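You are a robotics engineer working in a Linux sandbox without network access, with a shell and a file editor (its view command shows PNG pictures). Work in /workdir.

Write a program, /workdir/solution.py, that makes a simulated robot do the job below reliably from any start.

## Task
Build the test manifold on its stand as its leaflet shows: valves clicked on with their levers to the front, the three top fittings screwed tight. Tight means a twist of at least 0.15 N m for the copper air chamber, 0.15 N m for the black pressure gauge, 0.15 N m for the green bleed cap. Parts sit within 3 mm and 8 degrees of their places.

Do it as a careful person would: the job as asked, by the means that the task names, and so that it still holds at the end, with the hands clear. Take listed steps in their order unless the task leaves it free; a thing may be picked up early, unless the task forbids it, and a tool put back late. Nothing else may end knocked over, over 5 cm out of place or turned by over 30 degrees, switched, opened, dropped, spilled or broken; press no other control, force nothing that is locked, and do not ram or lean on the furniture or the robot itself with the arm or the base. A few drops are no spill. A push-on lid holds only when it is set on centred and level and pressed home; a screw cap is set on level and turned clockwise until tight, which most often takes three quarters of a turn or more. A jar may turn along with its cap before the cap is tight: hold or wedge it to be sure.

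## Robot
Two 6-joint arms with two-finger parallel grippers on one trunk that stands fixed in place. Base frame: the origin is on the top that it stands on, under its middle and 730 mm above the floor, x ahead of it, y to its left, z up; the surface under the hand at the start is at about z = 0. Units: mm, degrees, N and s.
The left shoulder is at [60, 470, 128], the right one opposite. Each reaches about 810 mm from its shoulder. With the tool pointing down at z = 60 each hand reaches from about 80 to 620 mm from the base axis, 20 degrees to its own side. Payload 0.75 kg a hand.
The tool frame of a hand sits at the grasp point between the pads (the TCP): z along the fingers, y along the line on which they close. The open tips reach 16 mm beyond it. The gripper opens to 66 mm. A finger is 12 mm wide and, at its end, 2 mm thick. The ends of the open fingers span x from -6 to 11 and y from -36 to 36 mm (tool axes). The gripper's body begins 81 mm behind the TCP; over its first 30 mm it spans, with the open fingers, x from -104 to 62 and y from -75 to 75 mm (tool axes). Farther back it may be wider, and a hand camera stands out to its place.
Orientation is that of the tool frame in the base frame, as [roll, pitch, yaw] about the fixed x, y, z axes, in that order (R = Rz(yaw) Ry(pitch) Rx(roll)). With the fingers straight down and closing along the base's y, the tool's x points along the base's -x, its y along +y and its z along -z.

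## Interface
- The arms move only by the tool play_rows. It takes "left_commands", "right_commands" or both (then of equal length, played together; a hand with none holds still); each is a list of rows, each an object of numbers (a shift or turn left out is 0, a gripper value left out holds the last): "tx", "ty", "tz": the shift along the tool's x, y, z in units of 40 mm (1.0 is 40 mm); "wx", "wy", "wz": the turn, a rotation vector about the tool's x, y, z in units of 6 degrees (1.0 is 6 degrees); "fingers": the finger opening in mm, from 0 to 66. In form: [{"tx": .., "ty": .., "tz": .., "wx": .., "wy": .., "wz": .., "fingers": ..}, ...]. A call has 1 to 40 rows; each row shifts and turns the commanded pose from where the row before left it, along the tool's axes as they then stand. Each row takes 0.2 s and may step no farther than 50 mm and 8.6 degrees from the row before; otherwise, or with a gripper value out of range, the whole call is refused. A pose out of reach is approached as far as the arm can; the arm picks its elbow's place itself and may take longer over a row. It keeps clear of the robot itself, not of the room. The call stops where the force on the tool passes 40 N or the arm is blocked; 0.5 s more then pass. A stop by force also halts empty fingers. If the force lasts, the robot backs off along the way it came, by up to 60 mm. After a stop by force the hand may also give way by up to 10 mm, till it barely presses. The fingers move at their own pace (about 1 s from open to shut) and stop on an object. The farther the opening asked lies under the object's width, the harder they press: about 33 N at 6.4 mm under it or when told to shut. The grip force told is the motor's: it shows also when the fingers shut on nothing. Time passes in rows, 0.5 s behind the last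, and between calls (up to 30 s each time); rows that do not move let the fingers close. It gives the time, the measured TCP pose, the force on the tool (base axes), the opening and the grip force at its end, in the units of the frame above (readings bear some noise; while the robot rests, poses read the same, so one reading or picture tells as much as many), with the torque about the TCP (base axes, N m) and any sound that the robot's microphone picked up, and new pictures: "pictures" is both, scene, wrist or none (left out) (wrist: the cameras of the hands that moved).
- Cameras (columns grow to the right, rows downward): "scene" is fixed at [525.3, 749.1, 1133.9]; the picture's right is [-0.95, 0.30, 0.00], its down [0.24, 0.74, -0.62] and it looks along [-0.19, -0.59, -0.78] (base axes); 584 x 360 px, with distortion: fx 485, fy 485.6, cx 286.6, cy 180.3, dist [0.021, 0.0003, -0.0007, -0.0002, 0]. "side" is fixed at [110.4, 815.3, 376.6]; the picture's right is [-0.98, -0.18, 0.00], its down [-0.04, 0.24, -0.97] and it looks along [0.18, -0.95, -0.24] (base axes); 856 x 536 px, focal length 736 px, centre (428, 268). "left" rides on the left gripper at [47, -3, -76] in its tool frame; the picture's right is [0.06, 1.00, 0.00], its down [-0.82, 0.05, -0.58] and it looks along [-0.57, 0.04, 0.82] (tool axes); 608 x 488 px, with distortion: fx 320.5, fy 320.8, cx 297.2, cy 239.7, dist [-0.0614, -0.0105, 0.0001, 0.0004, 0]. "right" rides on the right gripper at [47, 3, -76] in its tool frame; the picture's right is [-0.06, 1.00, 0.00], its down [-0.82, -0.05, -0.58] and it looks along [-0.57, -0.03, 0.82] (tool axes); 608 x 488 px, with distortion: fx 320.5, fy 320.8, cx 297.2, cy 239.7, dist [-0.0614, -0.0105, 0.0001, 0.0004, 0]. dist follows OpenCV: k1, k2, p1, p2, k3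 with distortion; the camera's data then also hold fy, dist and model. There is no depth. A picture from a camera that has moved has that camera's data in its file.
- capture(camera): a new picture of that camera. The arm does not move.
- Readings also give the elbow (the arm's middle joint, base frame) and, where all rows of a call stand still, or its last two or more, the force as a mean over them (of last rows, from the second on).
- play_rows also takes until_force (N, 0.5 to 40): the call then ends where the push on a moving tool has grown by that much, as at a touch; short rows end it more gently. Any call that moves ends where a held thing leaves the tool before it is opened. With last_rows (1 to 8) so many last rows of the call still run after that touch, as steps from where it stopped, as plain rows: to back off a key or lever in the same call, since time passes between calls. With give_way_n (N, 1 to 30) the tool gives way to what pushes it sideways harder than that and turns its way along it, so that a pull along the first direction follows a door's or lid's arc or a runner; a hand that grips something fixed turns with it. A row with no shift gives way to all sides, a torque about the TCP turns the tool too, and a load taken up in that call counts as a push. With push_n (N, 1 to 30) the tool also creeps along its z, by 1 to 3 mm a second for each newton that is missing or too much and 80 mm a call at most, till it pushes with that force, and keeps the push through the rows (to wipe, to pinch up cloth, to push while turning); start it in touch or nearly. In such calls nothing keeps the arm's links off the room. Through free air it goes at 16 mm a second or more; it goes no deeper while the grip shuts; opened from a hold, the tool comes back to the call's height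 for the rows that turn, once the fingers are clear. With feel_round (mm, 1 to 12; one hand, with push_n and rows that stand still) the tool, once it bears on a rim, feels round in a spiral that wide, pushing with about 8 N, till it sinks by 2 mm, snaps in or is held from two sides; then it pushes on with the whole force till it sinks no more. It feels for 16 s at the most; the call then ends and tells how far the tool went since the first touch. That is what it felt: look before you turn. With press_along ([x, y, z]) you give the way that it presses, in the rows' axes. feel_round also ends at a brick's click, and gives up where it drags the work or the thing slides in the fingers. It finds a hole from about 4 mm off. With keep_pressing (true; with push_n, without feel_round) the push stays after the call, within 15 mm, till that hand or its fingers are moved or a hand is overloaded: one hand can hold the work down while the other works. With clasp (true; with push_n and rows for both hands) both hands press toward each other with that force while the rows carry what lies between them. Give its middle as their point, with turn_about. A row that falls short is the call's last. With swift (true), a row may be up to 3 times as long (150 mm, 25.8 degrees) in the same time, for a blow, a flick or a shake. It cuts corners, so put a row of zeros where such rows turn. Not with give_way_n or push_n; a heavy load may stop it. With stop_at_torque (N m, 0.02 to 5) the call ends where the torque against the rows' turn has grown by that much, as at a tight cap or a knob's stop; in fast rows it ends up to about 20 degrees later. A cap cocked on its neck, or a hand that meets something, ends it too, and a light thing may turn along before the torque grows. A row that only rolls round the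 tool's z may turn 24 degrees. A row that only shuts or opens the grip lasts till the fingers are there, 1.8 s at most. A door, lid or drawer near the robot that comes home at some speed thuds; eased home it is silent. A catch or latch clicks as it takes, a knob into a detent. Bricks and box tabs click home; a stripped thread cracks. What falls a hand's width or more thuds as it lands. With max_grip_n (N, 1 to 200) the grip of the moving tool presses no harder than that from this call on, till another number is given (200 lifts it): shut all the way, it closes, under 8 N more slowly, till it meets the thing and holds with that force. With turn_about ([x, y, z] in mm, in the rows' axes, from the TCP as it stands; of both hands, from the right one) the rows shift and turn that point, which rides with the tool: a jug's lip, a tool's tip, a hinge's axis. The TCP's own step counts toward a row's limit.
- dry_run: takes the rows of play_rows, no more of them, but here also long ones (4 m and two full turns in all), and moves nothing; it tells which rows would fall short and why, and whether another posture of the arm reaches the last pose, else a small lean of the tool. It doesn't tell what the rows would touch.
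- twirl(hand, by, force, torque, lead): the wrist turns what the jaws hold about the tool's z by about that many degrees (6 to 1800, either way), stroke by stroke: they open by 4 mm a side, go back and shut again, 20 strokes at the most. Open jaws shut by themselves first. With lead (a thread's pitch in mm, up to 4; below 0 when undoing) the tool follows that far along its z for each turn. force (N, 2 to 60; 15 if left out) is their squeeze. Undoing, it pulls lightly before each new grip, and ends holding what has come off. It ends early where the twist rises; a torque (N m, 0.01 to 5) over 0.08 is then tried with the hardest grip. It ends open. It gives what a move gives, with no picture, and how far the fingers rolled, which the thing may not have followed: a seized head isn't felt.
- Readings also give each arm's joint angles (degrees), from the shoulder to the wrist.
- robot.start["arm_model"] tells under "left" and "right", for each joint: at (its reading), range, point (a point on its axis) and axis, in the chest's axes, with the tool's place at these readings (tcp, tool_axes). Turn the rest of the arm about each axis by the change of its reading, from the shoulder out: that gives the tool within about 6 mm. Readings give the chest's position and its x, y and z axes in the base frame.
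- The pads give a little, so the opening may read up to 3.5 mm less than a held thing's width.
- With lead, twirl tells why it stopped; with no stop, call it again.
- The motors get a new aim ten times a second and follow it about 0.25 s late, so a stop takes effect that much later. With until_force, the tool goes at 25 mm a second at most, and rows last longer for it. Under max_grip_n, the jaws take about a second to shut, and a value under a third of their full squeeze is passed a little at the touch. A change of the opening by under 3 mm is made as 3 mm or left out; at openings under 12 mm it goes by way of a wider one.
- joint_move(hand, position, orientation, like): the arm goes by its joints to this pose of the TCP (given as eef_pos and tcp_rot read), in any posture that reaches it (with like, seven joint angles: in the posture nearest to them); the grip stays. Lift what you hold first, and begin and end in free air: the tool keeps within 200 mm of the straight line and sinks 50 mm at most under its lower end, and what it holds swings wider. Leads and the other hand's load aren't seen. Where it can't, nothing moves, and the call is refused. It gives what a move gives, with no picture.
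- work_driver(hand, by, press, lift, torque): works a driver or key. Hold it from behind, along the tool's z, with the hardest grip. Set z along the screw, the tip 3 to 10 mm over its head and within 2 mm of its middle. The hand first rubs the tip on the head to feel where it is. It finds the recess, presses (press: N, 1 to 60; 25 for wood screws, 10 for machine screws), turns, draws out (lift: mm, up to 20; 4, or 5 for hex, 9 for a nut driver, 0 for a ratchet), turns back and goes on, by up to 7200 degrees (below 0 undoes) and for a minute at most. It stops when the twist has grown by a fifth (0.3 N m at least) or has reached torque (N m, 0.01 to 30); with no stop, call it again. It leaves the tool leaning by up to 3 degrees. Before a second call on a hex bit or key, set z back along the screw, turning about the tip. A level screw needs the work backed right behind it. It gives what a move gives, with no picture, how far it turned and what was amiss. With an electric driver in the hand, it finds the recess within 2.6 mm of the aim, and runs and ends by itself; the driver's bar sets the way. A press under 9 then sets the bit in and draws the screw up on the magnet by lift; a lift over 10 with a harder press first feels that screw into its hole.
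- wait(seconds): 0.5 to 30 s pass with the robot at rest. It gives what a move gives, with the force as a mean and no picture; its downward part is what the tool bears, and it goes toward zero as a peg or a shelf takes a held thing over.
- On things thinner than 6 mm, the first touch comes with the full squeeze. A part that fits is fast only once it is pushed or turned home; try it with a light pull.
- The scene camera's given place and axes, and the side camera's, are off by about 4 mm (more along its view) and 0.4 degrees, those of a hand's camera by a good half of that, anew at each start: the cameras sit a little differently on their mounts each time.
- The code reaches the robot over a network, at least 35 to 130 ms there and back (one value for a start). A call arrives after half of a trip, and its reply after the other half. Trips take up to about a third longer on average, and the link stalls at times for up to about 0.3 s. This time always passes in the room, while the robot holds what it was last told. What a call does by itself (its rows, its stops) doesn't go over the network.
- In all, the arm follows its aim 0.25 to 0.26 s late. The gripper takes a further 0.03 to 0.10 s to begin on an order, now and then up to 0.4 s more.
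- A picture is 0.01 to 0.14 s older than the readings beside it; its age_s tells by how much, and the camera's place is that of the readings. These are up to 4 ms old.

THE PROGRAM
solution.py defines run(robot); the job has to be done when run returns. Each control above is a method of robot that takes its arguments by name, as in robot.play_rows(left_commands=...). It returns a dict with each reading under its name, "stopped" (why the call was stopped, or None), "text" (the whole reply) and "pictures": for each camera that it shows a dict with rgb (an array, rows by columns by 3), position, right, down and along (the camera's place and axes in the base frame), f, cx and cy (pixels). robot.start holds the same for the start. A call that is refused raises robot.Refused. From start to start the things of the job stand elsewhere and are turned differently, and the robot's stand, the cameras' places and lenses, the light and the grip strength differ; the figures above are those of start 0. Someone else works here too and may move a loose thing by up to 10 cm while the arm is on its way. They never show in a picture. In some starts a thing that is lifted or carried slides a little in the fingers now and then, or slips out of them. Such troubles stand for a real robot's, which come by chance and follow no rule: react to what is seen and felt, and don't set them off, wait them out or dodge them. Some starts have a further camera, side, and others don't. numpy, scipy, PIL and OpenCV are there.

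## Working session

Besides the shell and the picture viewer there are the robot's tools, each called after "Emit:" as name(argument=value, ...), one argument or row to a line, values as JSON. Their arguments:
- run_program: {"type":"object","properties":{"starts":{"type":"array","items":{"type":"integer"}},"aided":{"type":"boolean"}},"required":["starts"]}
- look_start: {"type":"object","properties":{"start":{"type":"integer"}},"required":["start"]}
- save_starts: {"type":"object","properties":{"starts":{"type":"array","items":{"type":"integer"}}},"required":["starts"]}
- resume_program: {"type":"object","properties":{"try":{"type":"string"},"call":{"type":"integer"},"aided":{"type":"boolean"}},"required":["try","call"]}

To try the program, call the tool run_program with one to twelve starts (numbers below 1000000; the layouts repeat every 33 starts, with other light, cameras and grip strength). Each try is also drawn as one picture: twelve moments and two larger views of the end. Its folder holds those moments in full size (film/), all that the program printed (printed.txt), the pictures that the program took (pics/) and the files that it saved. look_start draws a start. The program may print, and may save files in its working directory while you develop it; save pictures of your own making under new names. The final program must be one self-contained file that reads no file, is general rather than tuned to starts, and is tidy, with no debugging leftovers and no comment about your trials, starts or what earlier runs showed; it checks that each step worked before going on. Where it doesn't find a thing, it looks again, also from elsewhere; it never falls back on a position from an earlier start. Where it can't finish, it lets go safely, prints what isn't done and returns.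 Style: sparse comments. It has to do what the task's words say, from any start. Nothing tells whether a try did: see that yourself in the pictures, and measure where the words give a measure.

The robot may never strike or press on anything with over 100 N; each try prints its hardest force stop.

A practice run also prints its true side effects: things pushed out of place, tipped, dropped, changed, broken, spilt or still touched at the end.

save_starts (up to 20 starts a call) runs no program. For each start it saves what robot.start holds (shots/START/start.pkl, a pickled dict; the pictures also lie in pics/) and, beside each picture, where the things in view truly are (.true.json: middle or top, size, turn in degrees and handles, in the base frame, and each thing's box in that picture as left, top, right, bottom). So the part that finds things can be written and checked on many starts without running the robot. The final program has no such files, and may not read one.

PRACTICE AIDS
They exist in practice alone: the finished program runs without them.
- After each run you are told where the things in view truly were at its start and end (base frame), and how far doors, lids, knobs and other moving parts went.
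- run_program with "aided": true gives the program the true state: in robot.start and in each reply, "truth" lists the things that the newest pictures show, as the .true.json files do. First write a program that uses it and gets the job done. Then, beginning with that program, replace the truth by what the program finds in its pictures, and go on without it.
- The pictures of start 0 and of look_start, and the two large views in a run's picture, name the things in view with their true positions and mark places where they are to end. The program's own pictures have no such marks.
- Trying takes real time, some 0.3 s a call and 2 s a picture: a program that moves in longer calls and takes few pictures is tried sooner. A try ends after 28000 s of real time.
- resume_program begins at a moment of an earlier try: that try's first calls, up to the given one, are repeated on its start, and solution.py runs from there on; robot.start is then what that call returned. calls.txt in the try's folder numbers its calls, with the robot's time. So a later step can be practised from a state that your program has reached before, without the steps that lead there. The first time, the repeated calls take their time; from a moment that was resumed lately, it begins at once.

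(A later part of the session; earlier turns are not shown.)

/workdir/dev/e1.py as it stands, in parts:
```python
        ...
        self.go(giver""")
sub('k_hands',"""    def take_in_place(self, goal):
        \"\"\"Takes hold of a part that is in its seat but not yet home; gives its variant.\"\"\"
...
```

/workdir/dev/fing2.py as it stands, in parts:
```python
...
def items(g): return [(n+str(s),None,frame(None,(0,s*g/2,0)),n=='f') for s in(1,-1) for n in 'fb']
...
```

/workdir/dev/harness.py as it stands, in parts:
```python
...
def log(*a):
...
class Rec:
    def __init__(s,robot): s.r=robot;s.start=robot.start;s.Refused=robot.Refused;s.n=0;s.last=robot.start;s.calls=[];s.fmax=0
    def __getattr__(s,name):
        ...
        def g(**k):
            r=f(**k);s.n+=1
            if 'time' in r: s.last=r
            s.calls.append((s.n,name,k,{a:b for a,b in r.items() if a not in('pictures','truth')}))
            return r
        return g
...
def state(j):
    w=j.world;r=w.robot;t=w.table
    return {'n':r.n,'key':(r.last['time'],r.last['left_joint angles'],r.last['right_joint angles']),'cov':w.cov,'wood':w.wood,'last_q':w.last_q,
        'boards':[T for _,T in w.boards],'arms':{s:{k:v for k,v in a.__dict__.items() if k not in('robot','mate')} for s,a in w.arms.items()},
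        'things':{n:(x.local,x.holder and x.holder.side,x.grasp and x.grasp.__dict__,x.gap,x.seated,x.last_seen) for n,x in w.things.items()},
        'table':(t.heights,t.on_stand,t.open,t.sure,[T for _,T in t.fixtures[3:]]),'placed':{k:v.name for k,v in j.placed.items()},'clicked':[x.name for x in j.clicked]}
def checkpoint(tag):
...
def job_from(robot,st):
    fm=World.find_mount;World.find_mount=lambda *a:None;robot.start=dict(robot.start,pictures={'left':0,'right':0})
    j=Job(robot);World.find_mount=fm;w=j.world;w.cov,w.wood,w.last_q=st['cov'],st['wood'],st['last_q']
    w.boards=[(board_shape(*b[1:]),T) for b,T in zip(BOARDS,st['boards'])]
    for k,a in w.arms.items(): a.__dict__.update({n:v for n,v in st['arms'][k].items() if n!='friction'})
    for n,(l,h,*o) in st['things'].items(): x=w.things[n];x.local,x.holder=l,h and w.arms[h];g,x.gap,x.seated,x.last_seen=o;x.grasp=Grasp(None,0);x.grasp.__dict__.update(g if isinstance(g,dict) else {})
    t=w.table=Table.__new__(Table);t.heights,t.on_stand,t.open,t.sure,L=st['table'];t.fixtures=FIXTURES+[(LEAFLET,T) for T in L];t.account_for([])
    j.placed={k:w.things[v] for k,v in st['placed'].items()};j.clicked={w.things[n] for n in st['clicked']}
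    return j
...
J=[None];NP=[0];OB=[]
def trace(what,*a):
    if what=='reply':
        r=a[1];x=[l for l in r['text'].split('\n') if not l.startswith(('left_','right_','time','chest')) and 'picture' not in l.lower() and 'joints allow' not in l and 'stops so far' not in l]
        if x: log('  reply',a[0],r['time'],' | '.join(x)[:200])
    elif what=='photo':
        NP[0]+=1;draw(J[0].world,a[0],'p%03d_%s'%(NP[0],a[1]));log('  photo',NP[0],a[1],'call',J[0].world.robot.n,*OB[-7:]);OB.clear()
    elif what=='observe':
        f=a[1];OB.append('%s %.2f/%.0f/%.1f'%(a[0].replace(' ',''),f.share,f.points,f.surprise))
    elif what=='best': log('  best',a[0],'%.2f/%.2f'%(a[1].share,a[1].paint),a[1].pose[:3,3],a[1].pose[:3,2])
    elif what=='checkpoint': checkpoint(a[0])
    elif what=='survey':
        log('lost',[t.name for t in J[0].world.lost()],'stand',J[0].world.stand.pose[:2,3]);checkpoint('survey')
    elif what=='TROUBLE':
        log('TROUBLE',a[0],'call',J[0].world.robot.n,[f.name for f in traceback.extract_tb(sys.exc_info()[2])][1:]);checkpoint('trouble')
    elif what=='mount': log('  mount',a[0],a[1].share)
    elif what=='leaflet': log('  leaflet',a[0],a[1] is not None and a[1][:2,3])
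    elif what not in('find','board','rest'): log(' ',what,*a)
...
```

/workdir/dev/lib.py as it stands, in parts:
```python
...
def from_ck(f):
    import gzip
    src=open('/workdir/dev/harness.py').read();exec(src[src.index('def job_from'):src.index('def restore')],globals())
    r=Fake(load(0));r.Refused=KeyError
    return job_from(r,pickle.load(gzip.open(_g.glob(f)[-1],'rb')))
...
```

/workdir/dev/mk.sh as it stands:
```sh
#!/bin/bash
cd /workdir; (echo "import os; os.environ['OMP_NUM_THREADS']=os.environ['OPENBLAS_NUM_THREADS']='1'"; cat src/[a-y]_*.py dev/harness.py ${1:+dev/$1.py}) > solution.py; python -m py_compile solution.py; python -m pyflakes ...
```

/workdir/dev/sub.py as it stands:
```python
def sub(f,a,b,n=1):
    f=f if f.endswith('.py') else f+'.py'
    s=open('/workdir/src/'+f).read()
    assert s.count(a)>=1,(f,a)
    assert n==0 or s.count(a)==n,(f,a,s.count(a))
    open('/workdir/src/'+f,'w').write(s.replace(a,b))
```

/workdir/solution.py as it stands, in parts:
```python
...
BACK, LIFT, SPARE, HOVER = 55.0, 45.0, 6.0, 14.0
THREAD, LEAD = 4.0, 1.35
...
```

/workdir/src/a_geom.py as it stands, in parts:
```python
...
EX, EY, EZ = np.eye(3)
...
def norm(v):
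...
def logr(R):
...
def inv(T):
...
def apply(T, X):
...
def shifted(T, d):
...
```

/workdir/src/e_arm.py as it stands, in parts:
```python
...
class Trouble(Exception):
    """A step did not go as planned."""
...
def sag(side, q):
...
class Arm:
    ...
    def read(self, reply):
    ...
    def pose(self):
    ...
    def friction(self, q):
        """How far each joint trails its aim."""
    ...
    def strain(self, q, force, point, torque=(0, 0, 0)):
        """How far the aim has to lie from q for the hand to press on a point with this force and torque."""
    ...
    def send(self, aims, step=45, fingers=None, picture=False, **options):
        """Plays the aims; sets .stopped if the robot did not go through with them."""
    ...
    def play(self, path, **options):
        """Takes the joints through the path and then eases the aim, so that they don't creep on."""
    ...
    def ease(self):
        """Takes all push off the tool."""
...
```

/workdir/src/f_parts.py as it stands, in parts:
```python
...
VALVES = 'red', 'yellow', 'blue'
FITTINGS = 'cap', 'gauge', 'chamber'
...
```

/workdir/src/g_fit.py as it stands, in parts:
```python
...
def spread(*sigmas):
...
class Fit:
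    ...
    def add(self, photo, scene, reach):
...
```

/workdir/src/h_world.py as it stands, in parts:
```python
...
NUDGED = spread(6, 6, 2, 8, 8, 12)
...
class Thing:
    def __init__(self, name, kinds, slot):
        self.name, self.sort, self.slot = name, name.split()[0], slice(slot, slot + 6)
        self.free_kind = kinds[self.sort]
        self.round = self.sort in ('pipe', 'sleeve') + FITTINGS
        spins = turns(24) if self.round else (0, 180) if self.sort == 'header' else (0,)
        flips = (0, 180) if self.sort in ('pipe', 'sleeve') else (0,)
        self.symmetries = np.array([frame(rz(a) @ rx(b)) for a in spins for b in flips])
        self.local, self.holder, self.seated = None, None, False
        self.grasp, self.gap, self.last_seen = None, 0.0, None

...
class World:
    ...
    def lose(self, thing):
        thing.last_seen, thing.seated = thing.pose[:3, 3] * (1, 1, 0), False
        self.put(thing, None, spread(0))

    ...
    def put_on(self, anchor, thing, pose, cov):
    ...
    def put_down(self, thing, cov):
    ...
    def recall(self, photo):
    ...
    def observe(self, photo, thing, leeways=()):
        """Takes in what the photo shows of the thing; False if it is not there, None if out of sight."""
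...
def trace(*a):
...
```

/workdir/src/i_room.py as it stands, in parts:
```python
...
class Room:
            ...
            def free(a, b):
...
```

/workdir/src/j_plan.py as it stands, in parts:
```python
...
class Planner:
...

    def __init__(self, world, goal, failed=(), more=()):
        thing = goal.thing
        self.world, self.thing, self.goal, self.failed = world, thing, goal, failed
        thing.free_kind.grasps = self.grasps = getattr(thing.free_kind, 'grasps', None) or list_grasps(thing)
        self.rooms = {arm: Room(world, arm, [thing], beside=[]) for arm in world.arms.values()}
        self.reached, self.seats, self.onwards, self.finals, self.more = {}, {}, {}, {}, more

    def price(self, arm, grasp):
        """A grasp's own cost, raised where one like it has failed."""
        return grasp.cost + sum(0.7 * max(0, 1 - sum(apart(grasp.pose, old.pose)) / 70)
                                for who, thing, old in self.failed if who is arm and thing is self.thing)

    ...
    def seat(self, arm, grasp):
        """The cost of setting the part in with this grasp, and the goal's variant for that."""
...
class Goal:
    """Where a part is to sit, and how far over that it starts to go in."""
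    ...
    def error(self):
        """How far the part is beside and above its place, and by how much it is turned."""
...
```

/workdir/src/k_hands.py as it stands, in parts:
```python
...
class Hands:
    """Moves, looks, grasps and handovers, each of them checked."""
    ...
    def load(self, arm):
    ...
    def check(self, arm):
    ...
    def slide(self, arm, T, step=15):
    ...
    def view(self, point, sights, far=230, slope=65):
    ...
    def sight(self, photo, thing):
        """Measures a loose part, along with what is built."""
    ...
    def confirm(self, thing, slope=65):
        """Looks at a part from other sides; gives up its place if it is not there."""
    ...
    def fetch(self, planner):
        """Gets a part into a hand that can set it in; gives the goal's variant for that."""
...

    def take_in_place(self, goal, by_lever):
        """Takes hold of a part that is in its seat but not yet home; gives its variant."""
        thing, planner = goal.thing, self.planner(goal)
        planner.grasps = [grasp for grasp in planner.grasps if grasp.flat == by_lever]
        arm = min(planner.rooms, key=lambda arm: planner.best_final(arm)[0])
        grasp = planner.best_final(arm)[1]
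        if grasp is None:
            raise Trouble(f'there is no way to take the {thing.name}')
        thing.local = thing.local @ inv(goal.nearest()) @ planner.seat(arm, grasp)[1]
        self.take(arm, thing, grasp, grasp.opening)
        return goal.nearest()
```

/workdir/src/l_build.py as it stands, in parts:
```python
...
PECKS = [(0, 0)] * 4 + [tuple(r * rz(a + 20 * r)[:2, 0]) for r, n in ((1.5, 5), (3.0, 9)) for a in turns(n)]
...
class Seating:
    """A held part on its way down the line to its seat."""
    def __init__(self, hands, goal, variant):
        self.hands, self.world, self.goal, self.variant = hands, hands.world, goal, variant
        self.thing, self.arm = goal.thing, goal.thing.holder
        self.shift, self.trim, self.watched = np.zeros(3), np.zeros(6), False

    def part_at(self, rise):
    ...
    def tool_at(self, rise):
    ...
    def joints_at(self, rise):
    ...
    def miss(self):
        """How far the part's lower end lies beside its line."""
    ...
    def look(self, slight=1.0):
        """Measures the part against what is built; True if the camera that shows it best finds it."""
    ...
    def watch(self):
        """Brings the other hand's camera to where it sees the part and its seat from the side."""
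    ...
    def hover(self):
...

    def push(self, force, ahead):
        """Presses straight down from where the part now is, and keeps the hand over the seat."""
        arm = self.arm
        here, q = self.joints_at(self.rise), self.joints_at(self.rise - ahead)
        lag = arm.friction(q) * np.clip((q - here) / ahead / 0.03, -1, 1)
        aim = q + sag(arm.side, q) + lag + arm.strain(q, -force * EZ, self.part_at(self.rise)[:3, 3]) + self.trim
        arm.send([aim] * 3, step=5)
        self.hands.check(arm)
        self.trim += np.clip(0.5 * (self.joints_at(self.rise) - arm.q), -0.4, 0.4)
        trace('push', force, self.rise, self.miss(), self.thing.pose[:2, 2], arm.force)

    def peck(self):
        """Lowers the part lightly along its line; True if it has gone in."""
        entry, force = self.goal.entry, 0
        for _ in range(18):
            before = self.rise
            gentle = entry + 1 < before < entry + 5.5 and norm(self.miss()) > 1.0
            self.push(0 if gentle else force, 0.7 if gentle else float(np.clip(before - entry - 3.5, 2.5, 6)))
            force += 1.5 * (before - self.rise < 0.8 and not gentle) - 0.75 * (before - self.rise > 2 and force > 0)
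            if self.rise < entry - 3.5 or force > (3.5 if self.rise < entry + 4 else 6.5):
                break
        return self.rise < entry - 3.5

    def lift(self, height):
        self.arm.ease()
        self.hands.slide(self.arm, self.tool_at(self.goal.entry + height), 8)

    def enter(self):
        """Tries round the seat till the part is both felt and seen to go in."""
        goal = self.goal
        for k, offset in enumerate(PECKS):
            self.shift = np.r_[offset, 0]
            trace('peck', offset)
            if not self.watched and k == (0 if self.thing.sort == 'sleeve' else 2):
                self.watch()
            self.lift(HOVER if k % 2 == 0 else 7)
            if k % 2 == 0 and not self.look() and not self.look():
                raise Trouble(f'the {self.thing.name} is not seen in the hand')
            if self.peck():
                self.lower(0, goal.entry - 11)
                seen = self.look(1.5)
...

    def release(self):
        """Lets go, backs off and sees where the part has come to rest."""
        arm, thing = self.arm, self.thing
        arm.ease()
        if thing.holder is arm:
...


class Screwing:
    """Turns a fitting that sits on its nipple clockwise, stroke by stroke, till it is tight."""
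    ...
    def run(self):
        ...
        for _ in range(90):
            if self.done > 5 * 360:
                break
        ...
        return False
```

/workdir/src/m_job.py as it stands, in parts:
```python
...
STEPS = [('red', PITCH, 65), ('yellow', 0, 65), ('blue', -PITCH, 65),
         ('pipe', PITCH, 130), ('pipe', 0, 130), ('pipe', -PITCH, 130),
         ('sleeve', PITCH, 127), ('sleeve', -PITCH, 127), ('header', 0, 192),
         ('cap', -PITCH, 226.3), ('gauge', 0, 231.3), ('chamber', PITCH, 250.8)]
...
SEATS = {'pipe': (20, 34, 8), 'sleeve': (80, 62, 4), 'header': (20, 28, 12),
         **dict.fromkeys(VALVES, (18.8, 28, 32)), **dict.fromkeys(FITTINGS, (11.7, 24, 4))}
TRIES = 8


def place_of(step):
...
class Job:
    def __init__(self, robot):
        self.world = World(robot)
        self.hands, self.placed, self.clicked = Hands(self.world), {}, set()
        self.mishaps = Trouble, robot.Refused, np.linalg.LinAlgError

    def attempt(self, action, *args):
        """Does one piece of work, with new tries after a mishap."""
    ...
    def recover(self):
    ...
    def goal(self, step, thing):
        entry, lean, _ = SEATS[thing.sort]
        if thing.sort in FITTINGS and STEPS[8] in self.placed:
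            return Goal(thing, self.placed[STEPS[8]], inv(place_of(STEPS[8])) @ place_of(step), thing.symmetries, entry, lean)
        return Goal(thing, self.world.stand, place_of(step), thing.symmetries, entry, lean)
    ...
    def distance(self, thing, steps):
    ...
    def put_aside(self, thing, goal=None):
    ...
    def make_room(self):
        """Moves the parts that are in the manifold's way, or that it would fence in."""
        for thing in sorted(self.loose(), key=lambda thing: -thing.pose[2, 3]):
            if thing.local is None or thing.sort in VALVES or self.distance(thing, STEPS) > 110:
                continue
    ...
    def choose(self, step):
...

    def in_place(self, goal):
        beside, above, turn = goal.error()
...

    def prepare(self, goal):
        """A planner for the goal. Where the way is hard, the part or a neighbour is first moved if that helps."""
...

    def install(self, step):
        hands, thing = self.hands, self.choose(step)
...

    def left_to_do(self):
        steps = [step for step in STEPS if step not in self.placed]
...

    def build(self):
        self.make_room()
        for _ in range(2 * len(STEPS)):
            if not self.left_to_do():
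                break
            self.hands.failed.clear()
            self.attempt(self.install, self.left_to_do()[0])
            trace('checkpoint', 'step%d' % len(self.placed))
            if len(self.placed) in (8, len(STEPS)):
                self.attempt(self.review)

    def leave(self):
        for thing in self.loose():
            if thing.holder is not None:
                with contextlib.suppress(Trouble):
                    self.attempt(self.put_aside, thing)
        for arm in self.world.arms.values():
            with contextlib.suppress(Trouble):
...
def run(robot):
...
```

```bash
cd /workdir/dev; cat > e2.py <<'E'
from sub import sub
import re
s=open('/workdir/src/l_build.py').read()
a=s.index('    def push(self, force, ahead):');b=s.index('    def release(self):')
s=s[:a]+'''    def push(self, force, ahead):
        """Presses straight down from where the part now is, and keeps it over its seat; tells how far it sank."""
        arm, before, entry = self.arm, self.rise, self.goal.entry
        here, q = self.joints_at(before), self.joints_at(before - ahead)
        lag = arm.friction(q) * np.clip((q - here) / ahead / 0.03, -1, 1)
        arm.send([q + sag(arm.side, q) + lag + arm.strain(q, -force * EZ, self.part_at(before)[:3, 3])] * 3, step=5)
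        self.hands.check(arm)
        sunk, level = before - self.rise, self.joints_at(self.rise)
        if sunk > 1.2 and self.rise > entry + 3:
            self.free.append(arm.force[2])
        felt = arm.force[2] > np.median(self.free) + 1.5 if self.free else sunk < 0.8 and self.rise < entry
        self.touching = felt or (self.touching and sunk < 0.8)
        if not self.touching or self.rise > entry - 2:
            arm.aim = arm.aim + 0.4 * (arm.q - level) / max(1, np.abs(arm.q - level).max())
        if not self.touching and not force:
            arm.aim = arm.aim + 1.5 * (level - q) / max(3, abs(ahead - sunk))
        trace('push', force, self.rise, self.miss(), self.thing.pose[:2, 2], arm.force, 'T' * self.touching)
        return sunk

    def peck(self):
        """Lowers the part lightly along its line; True if it has gone in."""
        entry, stalls, presses = self.goal.entry, 0, 0
        for _ in range(20):
            gentle = entry + 1 < self.rise < entry + 5.5 and norm(self.miss()) > 1.0 and presses == 0
            ahead = 0.7 if gentle else float(np.clip(self.rise - entry - 3.5, 2.5, 6))
            sunk = self.push(max(0, presses - 1) * (0.7 if self.thing.sort == 'sleeve' else 1.5), ahead)
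            stalls = 0 if sunk > 0.8 else stalls + (not gentle)
            presses = self.touching * (1 if sunk > 0.8 else presses + 1)
            if self.rise < entry - 3.5 or presses > 3 or stalls > 5:
                break
        return self.rise < entry - 3.5

    def lift(self, height):
        self.arm.ease()
        self.hands.slide(self.arm, self.tool_at(self.goal.entry + height), 8)
        self.touching = False

    def enter(self):
        """Tries round the seat till the part is both felt and seen to go in."""
        goal, soft = self.goal, self.thing.sort == 'sleeve'
        for k, offset in enumerate(PECKS):
            self.shift = np.r_[offset, 0]
            trace('peck', offset)
            if not self.watched and k == (0 if soft else 2):
                self.watch()
            self.lift(HOVER if k % 2 == 0 else 8)
            if k % 2 == 0 and not self.look() and not self.look():
                raise Trouble(f'the {self.thing.name} is not seen in the hand')
            if self.peck():
                self.lower(0, -4 if goal.threaded else goal.entry - 11)
                seen = self.look(1.5 if soft else 0.6)
                trace('entered', self.rise, self.miss())
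                past_thread = goal.threaded and self.rise < THREAD - 3.3 and k < 4
                if (seen or not self.watched) and self.rise < goal.entry - 3 and norm(self.miss()) < 6 and not past_thread:
                    return
        raise Trouble(f'the {self.thing.name} does not go in')

    def lower(self, most, depth=-4.0):
        """Feeds the part down its line, with more force only where it sticks."""
        force, stuck = 0, 0
        for _ in range(40):
            if self.rise < depth or (self.goal.clicks and 'snap' in self.arm.sounds):
                break
            sunk = self.push(force, float(np.clip(self.rise - max(depth, 0), 2.0, 4 if self.goal.threaded else 12)))
            stuck = 0 if sunk > 1 else stuck + (1 if self.touching or force else 0.4)
            if force >= most and stuck >= (1 if most > 10 else 2):
                break
            force = min(most, force + 4 * (stuck >= 1))

'''+s[b:]
s=s.replace("""        self.shift, self.trim, self.watched = np.zeros(3), np.zeros(6), False
""","""        self.shift, self.watched = np.zeros(3), False
        self.free, self.touching = [], False
""").replace("if self.done > 5 * 360:","if self.done > 4.2 * 360:")
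open('/workdir/src/l_build.py','w').write(s)

sub('h_world',"self.local, self.holder, self.seated = None, None, False","self.local, self.holder, self.seated, self.fast = None, None, False, False")
sub('h_world',"thing.last_seen, thing.seated = thing.pose[:3, 3] * (1, 1, 0), False","thing.last_seen, thing.seated, thing.fast = thing.pose[:3, 3] * (1, 1, 0), False, False")
sub('k_hands',"""        arm.ease()
        if self.load(arm) is None and arm.grip""","""        arm.ease()
        if self.load(arm) is not None and self.load(arm).fast:
            self.world.put_down(self.load(arm), spread(2, 3))
        if self.load(arm) is None and arm.grip""")
sub('k_hands',"self.failed","self.tried",0)
sub('j_plan',"failed=()","tried=()");sub('j_plan',"self.failed = world, thing, goal, failed","self.tried = world, thing, goal, tried");sub('j_plan',"in self.failed","in self.tried")
sub('j_plan',"where one like it has failed","where one like it has been tried")
sub('k_hands',"def take_in_place(self, goal, by_lever):","def take_in_place(self, goal):")
sub('k_hands',"grasp.flat == by_lever]","grasp.flat == (goal.clicks and thing.fast)]")
sub('k_hands',"Takes hold of a part that is in its seat but not yet home; gives its variant.","Takes hold of a part in its seat, a clicked valve by its lever; gives its variant.")

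sub('m_job',"TRIES = 8\n","""# how far each sort may stray in its seat: along and about x, y and z
PLAY = {'pipe': (0.9, 0.9, 0.3, 0.8, 0.8, 0.6), 'sleeve': (1.3, 1.3, 0.5, 0.8, 0.8, 0.6), 'header': (1.8, 1.8, 0.3, 0.3, 0.8, 1.2),
        **dict.fromkeys(VALVES, (0.4, 0.4, 0.3, 0.4, 0.4, 2.0)), **dict.fromkeys(FITTINGS, (0.3, 0.3, 0.8, 0.3, 0.3, 0.6))}
HEADER, TOP = STEPS[8], STEPS[9:]
TRIES = 8
""")
sub('m_job',"self.hands, self.placed, self.clicked = Hands(self.world), {}, set()","self.hands, self.placed, self.rounds, self.spun = Hands(self.world), {}, collections.Counter(), set()")
sub('m_job',"STEPS[8] in self.placed","HEADER in self.placed")
sub('m_job',"self.placed[STEPS[8]], inv(place_of(STEPS[8]))","self.placed[HEADER], inv(place_of(HEADER))")
sub('m_job',"self.distance(thing, STEPS) > 110","self.distance(thing, STEPS) > 190")
s=open('/workdir/src/m_job.py').read()
a=s.index('    def in_place(self, goal):');b=s.index('    def prepare(self, goal):')
s=s[:a]+'''    def in_place(self, goal, lenient):
        beside, above, turn = goal.error()
        trace('error', goal.thing.name, beside, above, turn)
        return beside < 3.5 + 2 * lenient and abs(above) < 4.5 and turn < (7.5 if lenient else 4.5 if goal.clicks else 6)

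    def assume(self, step):
        """Takes a part to be in its place, give or take its play."""
        goal = self.goal(step, self.placed[step])
        self.world.put_on(goal.anchor, goal.thing, goal.pose, spread(*PLAY[step[0]]))
        goal.thing.seated = True

    def inspect(self, step, thing, photo):
        """Sees that a part is where it belongs."""
        goal, lenient = self.goal(step, thing), self.rounds[step] > 3 or step in TOP
        if not (self.hands.sight(photo, thing) and self.in_place(goal, lenient)):
            self.hands.confirm(thing, 25)
            if not self.in_place(goal, lenient):
                raise Trouble(f'the {thing.name} is not in its place')
        self.placed[step] = thing
        self.assume(step)

'''+s[b:]
a=s.index('    def install(self, step):');b=s.index('    def left_to_do(self):')
s=s[:a]+'''    def set_on(self, goal):
        """Fetches a part and starts it on its seat."""
        thing = goal.thing
        thing.fast = False
        try:
            seating = Seating(self.hands, goal, self.hands.fetch(self.prepare(goal)))
        except Cramped:
            if thing.holder is not None:
                self.put_aside(thing)
            raise
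        seating.hover()
        trace('checkpoint', 'hover')
        seating.enter()
        return seating

    def install(self, step):
        hands, thing = self.hands, self.choose(step)
        goal = self.goal(step, thing)
        beside, above, turn = goal.error()
        begun = thing.holder is None and beside < (8 if thing.fast else 5.5) and -6 < above < goal.entry - 3 and turn < 30
        if begun and (thing.fast or not (goal.clicks or goal.threaded)) and self.in_place(goal, goal.threaded):
            return self.inspect(step, thing, hands.view(thing.pose[:3, 3], [], 190, 25))
        self.rounds[step] += begun
        for arm in self.world.arms.values():
            arm.sounds = ''
        seating = Seating(hands, goal, hands.take_in_place(goal)) if begun else self.set_on(goal)
        if begun and thing in self.spun:
            seating.enter()
        self.spun.discard(thing)
        if thing.fast and goal.clicks:
            hands.slide(seating.arm, seating.tool_at(seating.rise), 5)
        seating.lower(4 if thing.fast else SEATS[thing.sort][2], -9 if goal.clicks else -4)
        if goal.clicks:
            thing.fast = thing.fast or 'snap' in seating.arm.sounds or self.rounds[step] > 1
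        if goal.threaded and not thing.fast:
            thing.fast = Screwing(seating, 3).run()
            if not thing.fast:
                self.spun.add(thing)
            self.assume_top()
        photo = seating.release()
        if not thing.fast and (goal.clicks or goal.threaded):
            hands.sight(photo, thing)
            raise Trouble(f'the {thing.name} is not fast')
        self.inspect(step, thing, photo)

    def assume_top(self):
        for step in STEPS[3:]:
            if step in self.placed:
                self.assume(step)

    def review(self):
        """Looks over what is built, and takes back the steps that have come undone."""
        world, sights = self.world, []
        middle = apply(world.stand.pose, (0, 0, 0.6 * max(step[2] for step in self.placed)))
        photos = [self.hands.view(middle, sights, 250, slope) for slope in (20, 20, 55)[:2 + (HEADER in self.placed)]]
        self.assume_top()
        seen = {step: [] for step in STEPS if step in self.placed}
        for photo in photos:
            world.recall(photo)
            world.observe(photo, world.stand)
            for step in seen:
                seen[step].append(world.observe(photo, self.placed[step], [NUDGED]))
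            trace('photo', photo, 'review')
        trace('truth')
        for step in seen:
            thing = self.placed[step]
            if (False in seen[step] and True not in seen[step]) or not self.in_place(self.goal(step, thing), True):
                thing.seated = False
                del self.placed[step]
                with contextlib.suppress(Trouble):
                    self.inspect(step, thing, self.hands.view(thing.pose[:3, 3], [], 190, 20))

    def offset(self, step):
        return norm((self.placed[step].pose - self.world.stand.pose @ place_of(step))[:2, 3])

    def centre(self):
        """Lifts the header a little by a fitting and sets it down again where it belongs."""
        step = max(TOP, key=lambda step: self.offset(step) + 0.8 * (step[1] == 0))
        thing = self.placed[step]
        goal = Goal(thing, self.world.stand, place_of(step), thing.symmetries, 0, 24)
        try:
            seating = Seating(self.hands, goal, self.hands.take_in_place(goal))
            goal.place = shifted(goal.place, seating.rise * EZ)
            seating.lift(7)
            seating.peck()
            seating.release()
        except self.mishaps:
            self.recover()
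        self.assume_top()

'''+s[b:]
a=s.index('    def build(self):');b=s.index('    def leave(self):')
s=s[:a]+'''    def build(self):
        self.make_room()
        for _ in range(2 * len(STEPS)):
            if not self.left_to_do():
                break
            self.hands.tried.clear()
            self.attempt(self.install, self.left_to_do()[0])
            trace('checkpoint', 'step%d' % len(self.placed))
            if len(self.placed) >= 8:
                self.attempt(self.review)
        for k in range(5):
            if self.left_to_do() or max(map(self.offset, TOP)) < 1.7 + 0.2 * k:
                break
            self.centre()
            self.attempt(self.review)

'''+s[b:]
open('/workdir/src/m_job.py','w').write(s)
E
python e2.py; cd ..; head -20 src/a_geom.py
```

```text
import contextlib
import functools
import itertools
import math

import cv2
import numpy as np
from scipy import ndimage
from scipy.spatial import ConvexHull
from scipy.spatial.transform import Rotation

EX, EY, EZ = np.eye(3)
EYE6 = np.eye(6)
DOWN = np.diag([-1.0, 1.0, -1.0])


def vec(*a):
    return np.array(a, float)
```

```bash
cd /workdir; cat dev/exp_twist.py; grep -v photo runs/030*/log.txt | cut -c1-160 | tail -40
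```

```text
def run(robot):
    job=boot(robot);w=job.world;h=job.hands;t=w.things['red'];goal=job.goal(STEPS[0],t)
    pl=Planner(w,goal);arm=w.right
    gs=[g for g in pl.grasps if g.flat]
    g=min(gs,key=lambda g:g.cost+pl.seat(arm,g)[0]);log('lever grasp',g.key,pl.seat(arm,g)[0])
    h.take(arm,t,g,g.opening)
    T0=arm.pose
    for a in [0,1,2,3,4,5,6,7,8]:
        q=arm.joints_for(goal.turned(T0,a));arm.send(arm.aims_for([q])*4)
        log('twist',a,apart(T0,arm.pose),arm.torque,arm.force,arm.gap)
    s=Seating(h,goal,goal.nearest());ph=s.release();h.sight(ph,t);log('err',goal.error())
    g=pl.best_final(arm)[1];h.take(arm,t,g,g.opening);s=Seating(h,goal,goal.nearest());q=arm.q;z=arm.pose[2,3]
    for F in range(0,36,3):
        arm.send([q+sag('right',q)+arm.strain(q,F*EZ,t.pose[:3,3])]*4,step=5);log('pull',F,arm.pose[2,3]-z,arm.force,arm.gap)
        if arm.pose[2,3]-z>6:break
    ph=s.release();h.sight(ph,t);log('err',goal.error())
    w.robot.dump()
restored (np.float64(0.0), '/workdir/runs/029_start2/ck_trouble_134.pkl')
lever grasp (22.3, 0, 0, 0, 1) 0.7
  grip red 44.6 44.1 32.5
twist 0 (0.0, 0.0) [-0.07  0.01  0.01] [ 0.43 -0.11 -0.16] 44.1
twist 1 (0.09961955897744915, 0.600369251733788) [0.   0.06 0.11] [-0.7  -2.27  0.06] 44.1
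twist 2 (0.2237375209360452, 1.9024592641417415) [0.   0.04 0.12] [-1.1  -2.38  0.14] 44.1
twist 3 (0.3163574372098698, 2.6021908858549505) [-0.17  0.08  0.11] [-0.91 -2.46  0.76] 44.1
twist 4 (0.8290956636037291, 3.8049887385340915) [-0.2   0.1   0.15] [-1.17 -2.9   1.29] 44.1
twist 5 (0.9089651164438938, 5.1031459268565245) [-0.05  0.14  0.14] [ 2.18  3.88 -1.12] 44.1
twist 6 (0.9029935745737777, 5.708193585512877) [ 0.03 -0.01  0.16] [ 2.63  4.97 -1.32] 44.1
twist 7 (1.1163750158599473, 6.704156489670643) [ 0.06 -0.06  0.09] [-1.78 -4.26 -0.13] 44.1
twist 8 (1.2144377309675871, 7.704754645374601) [-0.07  0.04  0.17] [-1.64 -2.44 -0.21] 44.1
err (0.27700024266524537, np.float64(0.690818633484426), 0.9305825620011184)
  grip red 26.6 25.4 33.0
pull 0 0.0 [-1.21 -1.95 -0.05] 25.4
pull 3 0.1 [-1.83 -2.57 -3.83] 25.4
pull 6 0.1 [ 0.13 -0.04 -2.85] 25.3
pull 9 0.2 [-0.64 -0.7  -6.62] 25.3
pull 12 0.3 [-0.75 -0.67 -9.12] 25.3
pull 15 1.48 [-0.72 -1.27 -6.8 ] 24.8
pull 18 1.68 [ -0.56  -1.16 -12.19] 24.6
pull 21 2.48 [ -0.6   -1.36 -13.55] 24.5
pull 24 3.78 [ -0.98  -2.02 -16.02] 24.5
pull 27 4.58 [ -1.72  -2.64 -17.04] 24.5
  reply right 372.4 heard: pop
pull 30 32.38 [-0.43 -0.67 -7.4 ] 24.5
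err (10.451512757716657, np.float64(33.290057214506575), 4.639395110581017)
```

```bash
cd /workdir/dev; cat > e3.py <<'E'
from sub import sub
sub('a_geom',"import contextlib\n","import collections\nimport contextlib\n")
sub('m_job',"""        if thing.fast and goal.clicks:
            hands.slide(seating.arm, seating.tool_at(seating.rise), 5)
""","")
sub('m_job',"""    def in_place(self, goal, lenient):
        beside, above, turn = goal.error()
""","""    def in_place(self, step, thing, lenient=False):
        goal, lenient = self.goal(step, thing), lenient or self.rounds[step] > 3 or step in TOP
        beside, above, turn = goal.error()
""")
sub('m_job',"""        goal, lenient = self.goal(step, thing), self.rounds[step] > 3 or step in TOP
        if not (self.hands.sight(photo, thing) and self.in_place(goal, lenient)):
            self.hands.confirm(thing, 25)
            if not self.in_place(goal, lenient):""","""        if not (self.hands.sight(photo, thing) and self.in_place(step, thing)):
            self.hands.confirm(thing, 25)
            if not self.in_place(step, thing):""")
sub('m_job',"self.in_place(goal, goal.threaded):","self.in_place(step, thing):")
sub('m_job',"self.in_place(self.goal(step, thing), True)","self.in_place(step, thing, True)")
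E
python e3.py
python - <<'E'
s=open('/workdir/dev/harness.py').read()
s=s.replace("x.seated,x.last_seen) for n,x","x.seated,x.last_seen) for n,x").replace("'clicked':[x.name for x in j.clicked]}","'clicked':[x.name for x in w.things.values() if x.fast]}")
s=s.replace(";j.clicked={w.things[n] for n in st['clicked']}","\n    for n in st['clicked']+[t.name for k,t in j.placed.items() if k in TOP]: w.things[n].fast=True")
s=s.replace("""    elif what=='mount'""","""    elif what=='truth':
        j=J[0];log('  est',*['%s %s'%(t.name.replace(' ',''),np.round((t.pose-j.world.stand.pose@place_of(k))[:3,3],1)) for k,t in j.placed.items() if k in STEPS[8:]],'stand',j.world.stand.pose[:2,3],logr(j.world.stand.pose[:3,:3])[2])
        tr=j.world.robot.last_truth
        if tr: log('  true',*['%s %s'%(x['name'].split()[-1],x['centre']) for x in tr if x['name'].split()[-1] in('header','cap','gauge','chamber','stand')])
    elif what=='mount'""")
s=s.replace("s.calls=[];s.fmax=0","s.calls=[];s.last_truth=None").replace("            if 'time' in r: s.last=r\n","            if 'time' in r: s.last=r\n            if r.get('truth'): s.last_truth=r['truth']\n")
open('/workdir/dev/harness.py','w').write(s)
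E
./mk.sh; export OMP_NUM_THREADS=1 OPENBLAS_NUM_THREADS=1; (python t13.py '/workdir/runs/029_start0/ck_survey*' '/workdir/runs/029_start3/ck_survey*' > /tmp/o1 2>&1 &  python t13.py '/workdir/runs/029_start5/ck_survey*' '/workdir/runs/029_start2/ck_survey*' > /tmp/o2 2>&1; wait); cat /tmp/o1 /tmp/o2
```

```text
029_start0 44s ASIDE header 0.0 [ 200. -124.] | red 3.8 | yel 1.1 | ASIDE blue 0.0 [104. -52.] | blu 0.0 | pip 0.3 | pip 1.0 | pip 1.8 | sle 0.2 | sle 0.1 | hea 0.0 | cap 2.4 | gau 0.2 | cha 3.6
029_start3 36s ASIDE chamber 0.4 [ 176. -268.] | red 1.1 | yel 1.2 | blu 1.6 | pip 1.0 | pip 1.8 | pip 1.8 | sle 0.1 | sle 0.1 | hea 0.8 | cap 0.2 | gau 0.2 | cha 3.5
LOST ['yellow']
029_start5 27s red 0.4 | blu 1.7 | pip 0.4 | pip 1.0 | pip 1.8 | sle 1.1 | sle 0.1 | hea 0.0 | cap 0.2 | gau 0.2 | cha 3.3
029_start2 41s ASIDE header 0.0 [ 128. -220.] | ASIDE chamber 0.4 [ 440. -460.] | red 1.3 | yel 1.1 | blu 1.2 | pip 0.1 | pip 1.0 | pip 1.8 | sle 0.1 | sle 1.6 | hea 0.0 | cap 2.3 | gau 0.1 | cha 3.3
```

Emit:
run_program(
  starts=[5,11,15,16,17,18,20,21,25,29,30,32],
  aided=true,
)

```text
start 5: the program crashed; ended at 131 s after 52 calls; force stops 0; side effects: manifold lagging is still touched; picture: runs/031_start5/film.png
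truly, at the start (base frame, mm): copper pipe middle [458.0, 95.0, 62.0], turned -89.0 degrees; copper pipe middle [402.0, 94.0, 62.0], turned -89.0 degrees; copper pipe middle [346.0, 93.0, 62.0], turned -89.0 degrees; foam pipe sleeve middle [100.0, -5.0, 27.0], turned 68.0 degrees; foam pipe sleeve middle [302.0, -34.0, 25.0], turned -3.0 degrees; brass header middle [158.0, -183.0, 32.0], turned 90.0 degrees; red shut-off valve middle [368.0, 11.0, 47.0], turned -89.0 degrees; yellow shut-off valve middle [269.0, 22.0, 26.0], turned 165.0 degrees; blue shut-off valve middle [424.0, 38.0, 26.0], turned 122.0 degrees; copper air chamber middle [369.0, -540.0, 13.0], turned 37.0 degrees; black pressure gauge middle [488.0, -510.0, 19.0], turned 40.0 degrees; green bleed cap middle [347.0, -558.0, 14.0], turned -170.0 degrees; pipe peg board middle [344.0, 53.0, 15.0], turned -89.0 degrees; fittings peg board middle [315.0, -421.0, 11.0], turned -82.0 degrees; blue touch-up pot middle [305.0, 275.0, 24.0], turned -90.0 degrees; owners label middle [420.0, 285.0, 75.0], turned -90.0 degrees
truly, at the end (base frame, mm): copper pipe middle [458.0, 95.0, 62.0], turned -89.0 degrees; copper pipe middle [402.0, 94.0, 62.0], turned -89.0 degrees; copper pipe middle [346.0, 93.0, 62.0], turned -89.0 degrees; foam pipe sleeve middle [100.0, -5.0, 27.0], turned 68.0 degrees; foam pipe sleeve middle [438.0, -127.0, 16.0], turned -1.0 degrees; brass header middle [158.0, -183.0, 32.0], turned 90.0 degrees; red shut-off valve middle [368.0, 11.0, 47.0], turned -89.0 degrees; yellow shut-off valve middle [269.0, 22.0, 26.0], turned 165.0 degrees; blue shut-off valve middle [424.0, 38.0, 26.0], turned 122.0 degrees; copper air chamber middle [369.0, -540.0, 13.0], turned 37.0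 degrees; black pressure gauge middle [488.0, -510.0, 19.0], turned 40.0 degrees; green bleed cap middle [347.0, -558.0, 14.0], turned -170.0 degrees; leaflet middle [612.0, -185.0, 133.0], turned -90.0 degrees; pipe peg board middle [344.0, 53.0, 15.0], turned -89.0 degrees; yellow knob box middle [210.0, 365.0, 18.0], turned -87.0 degrees; green touch-up pot middle [305.0, 365.0, 24.0], turned -90.0 degrees
Traceback (most recent call last):
  File "solution.py", line 2691, in run
    job.build()
    ~~~~~~~~~^^
  File "solution.py", line 2570, in build
    self.make_room()
    ~~~~~~~~~~~~~~^^
  File "solution.py", line 2409, in make_room
    self.attempt(self.put_aside, thing)
    ~~~~~~~~~~~~^^^^^^^^^^^^^^^^^^^^^^^
  File "solution.py", line 2328, in attempt
    return action(*args)
  File "solution.py", line 2396, in put_aside
    seating.lower(0)
    ~~~~~~~~~~~~~^^^
  File "solution.py", line 2205, in lower
    sunk = self.push(force, float(np.clip(self.rise - max(depth, 0), 2.0, 4 if self.goal.threaded else 12)))
  File "solution.py", line 2158, in push
    trace('push', force, self.rise, self.miss(), self.thing.pose[:2, 2], arm.force, 'T' * self.touching)
                                                                                    ~~~~^~~~~~~~~~~~~~~
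TypeError: can't multiply sequence by non-int of type 'numpy.bool'

start 11: the program crashed; ended at 162 s after 70 calls; force stops 0; side effects: manifold red valve is still touched; picture: runs/031_start11/film.png
truly, at the start (base frame, mm): copper pipe middle [429.0, 186.0, 62.0], turned -90.0 degrees; copper pipe middle [373.0, 186.0, 62.0], turned -90.0 degrees; copper pipe middle [317.0, 186.0, 62.0], turned -90.0 degrees; foam pipe sleeve middle [319.0, 266.0, 16.0], turned 5.0 degrees; foam pipe sleeve middle [101.0, -84.0, 27.0], turned -178.0 degrees; brass header middle [424.0, -115.0, 32.0], turned 94.0 degrees; red shut-off valve middle [306.0, 91.0, 26.0], turned -37.0 degrees; yellow shut-off valve middle [213.0, 104.0, 47.0], turned -90.0 degrees; blue shut-off valve middle [413.0, 104.0, 47.0], turned -90.0 degrees; copper air chamber middle [318.0, -248.0, 14.0], turned 134.0 degrees; black pressure gauge middle [131.0, -309.0, 19.0], turned 32.0 degrees; green bleed cap middle [387.0, -302.0, 26.0], turned 97.0 degrees; pipe peg board middle [314.0, 146.0, 15.0], turned -90.0 degrees; fittings peg board middle [325.0, -364.0, 11.0], turned -86.0 degrees; owners label middle [420.0, 385.0, 75.0], turned -90.0 degrees; blue touch-up pot middle [305.0, 375.0, 24.0], turned -90.0 degrees
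truly, at the end (base frame, mm): copper pipe middle [429.0, 186.0, 62.0], turned -90.0 degrees; copper pipe middle [373.0, 186.0, 62.0], turned -90.0 degrees; copper pipe middle [317.0, 186.0, 62.0], turned -90.0 degrees; foam pipe sleeve middle [319.0, 266.0, 16.0], turned 5.0 degrees; foam pipe sleeve middle [101.0, -84.0, 27.0], turned -178.0 degrees; brass header middle [424.0, -115.0, 32.0], turned 94.0 degrees; red shut-off valve middle [303.0, -10.0, 72.0], turned -91.0 degrees; yellow shut-off valve middle [213.0, 104.0, 47.0], turned -90.0 degrees; blue shut-off valve middle [413.0, 104.0, 47.0], turned -90.0 degrees; copper air chamber middle [318.0, -248.0, 14.0], turned 134.0 degrees; black pressure gauge middle [131.0, -309.0, 19.0], turned 32.0 degrees; green bleed cap middle [387.0, -302.0, 26.0], turned 97.0 degrees; pipe peg board middle [314.0, 146.0, 15.0], turned -90.0 degrees; blue touch-up pot middle [305.0, 375.0, 24.0], turned -90.0 degrees; red key box middle [210.0, 375.0, 15.0], turned -87.0 degrees; owners label middle [420.0, 385.0, 75.0], turned -90.0 degrees
Traceback (most recent call last):
  File "solution.py", line 2691, in run
    job.build()
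    ~~~~~~~~~^^
  File "solution.py", line 2575, in build
    self.attempt(self.install, self.left_to_do()[0])
    ~~~~~~~~~~~~^^^^^^^^^^^^^^^^^^^^^^^^^^^^^^^^^^^^
  File "solution.py", line 2328, in attempt
    return action(*args)
  File "solution.py", line 2500, in install
    seating = Seating(hands, goal, hands.take_in_place(goal)) if begun else self.set_on(goal)
                                                                            ~~~~~~~~~~~^^^^^^
  File "solution.py", line 2487, in set_on
    seating.enter()
    ~~~~~~~~~~~~~^^
  File "solution.py", line 2191, in enter
    self.lower(0, -4 if goal.threaded else goal.entry - 11)
    ~~~~~~~~~~^^^^^^^^^^^^^^^^^^^^^^^^^^^^^^^^^^^^^^^^^^^^^
  File "solution.py", line 2205, in lower
    sunk = self.push(force, float(np.clip(self.rise - max(depth, 0), 2.0, 4 if self.goal.threaded else 12)))
  File "solution.py", line 2158, in push
    trace('push', force, self.rise, self.miss(), self.thing.pose[:2, 2], arm.force, 'T' * self.touching)
                                                                                    ~~~~^~~~~~~~~~~~~~~
TypeError: can't multiply sequence by non-int of type 'numpy.bool'

start 15: the program crashed; ended at 134 s after 51 calls; force stops 0; side effects: manifold lagging is still touched; picture: runs/031_start15/film.png
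truly, at the start (base frame, mm): copper pipe middle [365.0, 204.0, 62.0], turned -90.0 degrees; copper pipe middle [309.0, 204.0, 62.0], turned -90.0 degrees; copper pipe middle [253.0, 204.0, 62.0], turned -90.0 degrees; foam pipe sleeve middle [314.0, -46.0, 39.0], turned -43.0 degrees; foam pipe sleeve middle [106.0, -151.0, 27.0], turned 77.0 degrees; brass header middle [504.0, -399.0, 32.0], turned -158.0 degrees; red shut-off valve middle [237.0, 131.0, 26.0], turned 153.0 degrees; yellow shut-off valve middle [121.0, 130.0, 26.0], turned -42.0 degrees; blue shut-off valve middle [332.0, 148.0, 26.0], turned 107.0 degrees; copper air chamber middle [185.0, -305.0, 25.0], turned 63.0 degrees; black pressure gauge middle [193.0, -214.0, 19.0], turned -80.0 degrees; green bleed cap middle [182.0, -426.0, 14.0], turned 113.0 degrees; pipe peg board middle [250.0, 164.0, 15.0], turned -90.0 degrees; fittings peg board middle [320.0, -325.0, 11.0], turned -90.0 degrees; leaflet middle [566.0, 25.0, 133.0], turned -98.0 degrees; owners label middle [420.0, 385.0, 75.0], turned -90.0 degrees
truly, at the end (base frame, mm): copper pipe middle [365.0, 204.0, 62.0], turned -90.0 degrees; copper pipe middle [309.0, 204.0, 62.0], turned -90.0 degrees; copper pipe middle [253.0, 204.0, 62.0], turned -90.0 degrees; foam pipe sleeve middle [328.0, -484.0, 29.0], turned -115.0 degrees; foam pipe sleeve middle [106.0, -151.0, 27.0], turned 77.0 degrees; brass header middle [504.0, -399.0, 32.0], turned -158.0 degrees; red shut-off valve middle [237.0, 131.0, 26.0], turned 153.0 degrees; yellow shut-off valve middle [121.0, 130.0, 26.0], turned -42.0 degrees; blue shut-off valve middle [332.0, 148.0, 26.0], turned 107.0 degrees; copper air chamber middle [185.0, -305.0, 25.0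], turned 63.0 degrees; black pressure gauge middle [193.0, -214.0, 19.0], turned -80.0 degrees; green bleed cap middle [182.0, -426.0, 14.0], turned 113.0 degrees; fittings peg board middle [320.0, -325.0, 11.0], turned -90.0 degrees; red key box middle [210.0, 375.0, 15.0], turned -87.0 degrees; blue touch-up pot middle [305.0, 375.0, 24.0], turned -90.0 degrees; owners label middle [420.0, 385.0, 75.0], turned -90.0 degrees
Traceback (most recent call last):
  File "solution.py", line 2691, in run
    job.build()
    ~~~~~~~~~^^
  File "solution.py", line 2570, in build
    self.make_room()
    ~~~~~~~~~~~~~~^^
  File "solution.py", line 2409, in make_room
    self.attempt(self.put_aside, thing)
    ~~~~~~~~~~~~^^^^^^^^^^^^^^^^^^^^^^^
  File "solution.py", line 2328, in attempt
    return action(*args)
  File "solution.py", line 2396, in put_aside
    seating.lower(0)
    ~~~~~~~~~~~~~^^^
  File "solution.py", line 2205, in lower
    sunk = self.push(force, float(np.clip(self.rise - max(depth, 0), 2.0, 4 if self.goal.threaded else 12)))
  File "solution.py", line 2158, in push
    trace('push', force, self.rise, self.miss(), self.thing.pose[:2, 2], arm.force, 'T' * self.touching)
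                                                                                    ~~~~^~~~~~~~~~~~~~~
TypeError: can't multiply sequence by non-int of type 'numpy.bool'

start 16: the program crashed; ended at 128 s after 52 calls; force stops 0; side effects: manifold gauge is still touched; picture: runs/031_start16/film.png
truly, at the start (base frame, mm): copper pipe middle [513.0, 189.0, 62.0], turned -101.0 degrees; copper pipe middle [458.0, 199.0, 62.0], turned -101.0 degrees; copper pipe middle [403.0, 210.0, 62.0], turned -101.0 degrees; foam pipe sleeve middle [173.0, -68.0, 27.0], turned 168.0 degrees; foam pipe sleeve middle [172.0, -6.0, 27.0], turned 97.0 degrees; brass header middle [161.0, -264.0, 32.0], turned 109.0 degrees; red shut-off valve middle [342.0, 110.0, 25.0], turned -103.0 degrees; yellow shut-off valve middle [285.0, 148.0, 47.0], turned -101.0 degrees; blue shut-off valve middle [529.0, 107.0, 22.0], turned -17.0 degrees; copper air chamber middle [487.0, -195.0, 14.0], turned 176.0 degrees; black pressure gauge middle [328.0, -121.0, 31.0], turned -178.0 degrees; green bleed cap middle [219.0, -443.0, 14.0], turned 156.0 degrees; pipe peg board middle [393.0, 171.0, 15.0], turned -101.0 degrees; fittings peg board middle [370.0, -325.0, 11.0], turned -90.0 degrees; blue touch-up pot middle [355.0, 375.0, 24.0], turned -90.0 degrees; owners label middle [470.0, 385.0, 75.0], turned -90.0 degrees
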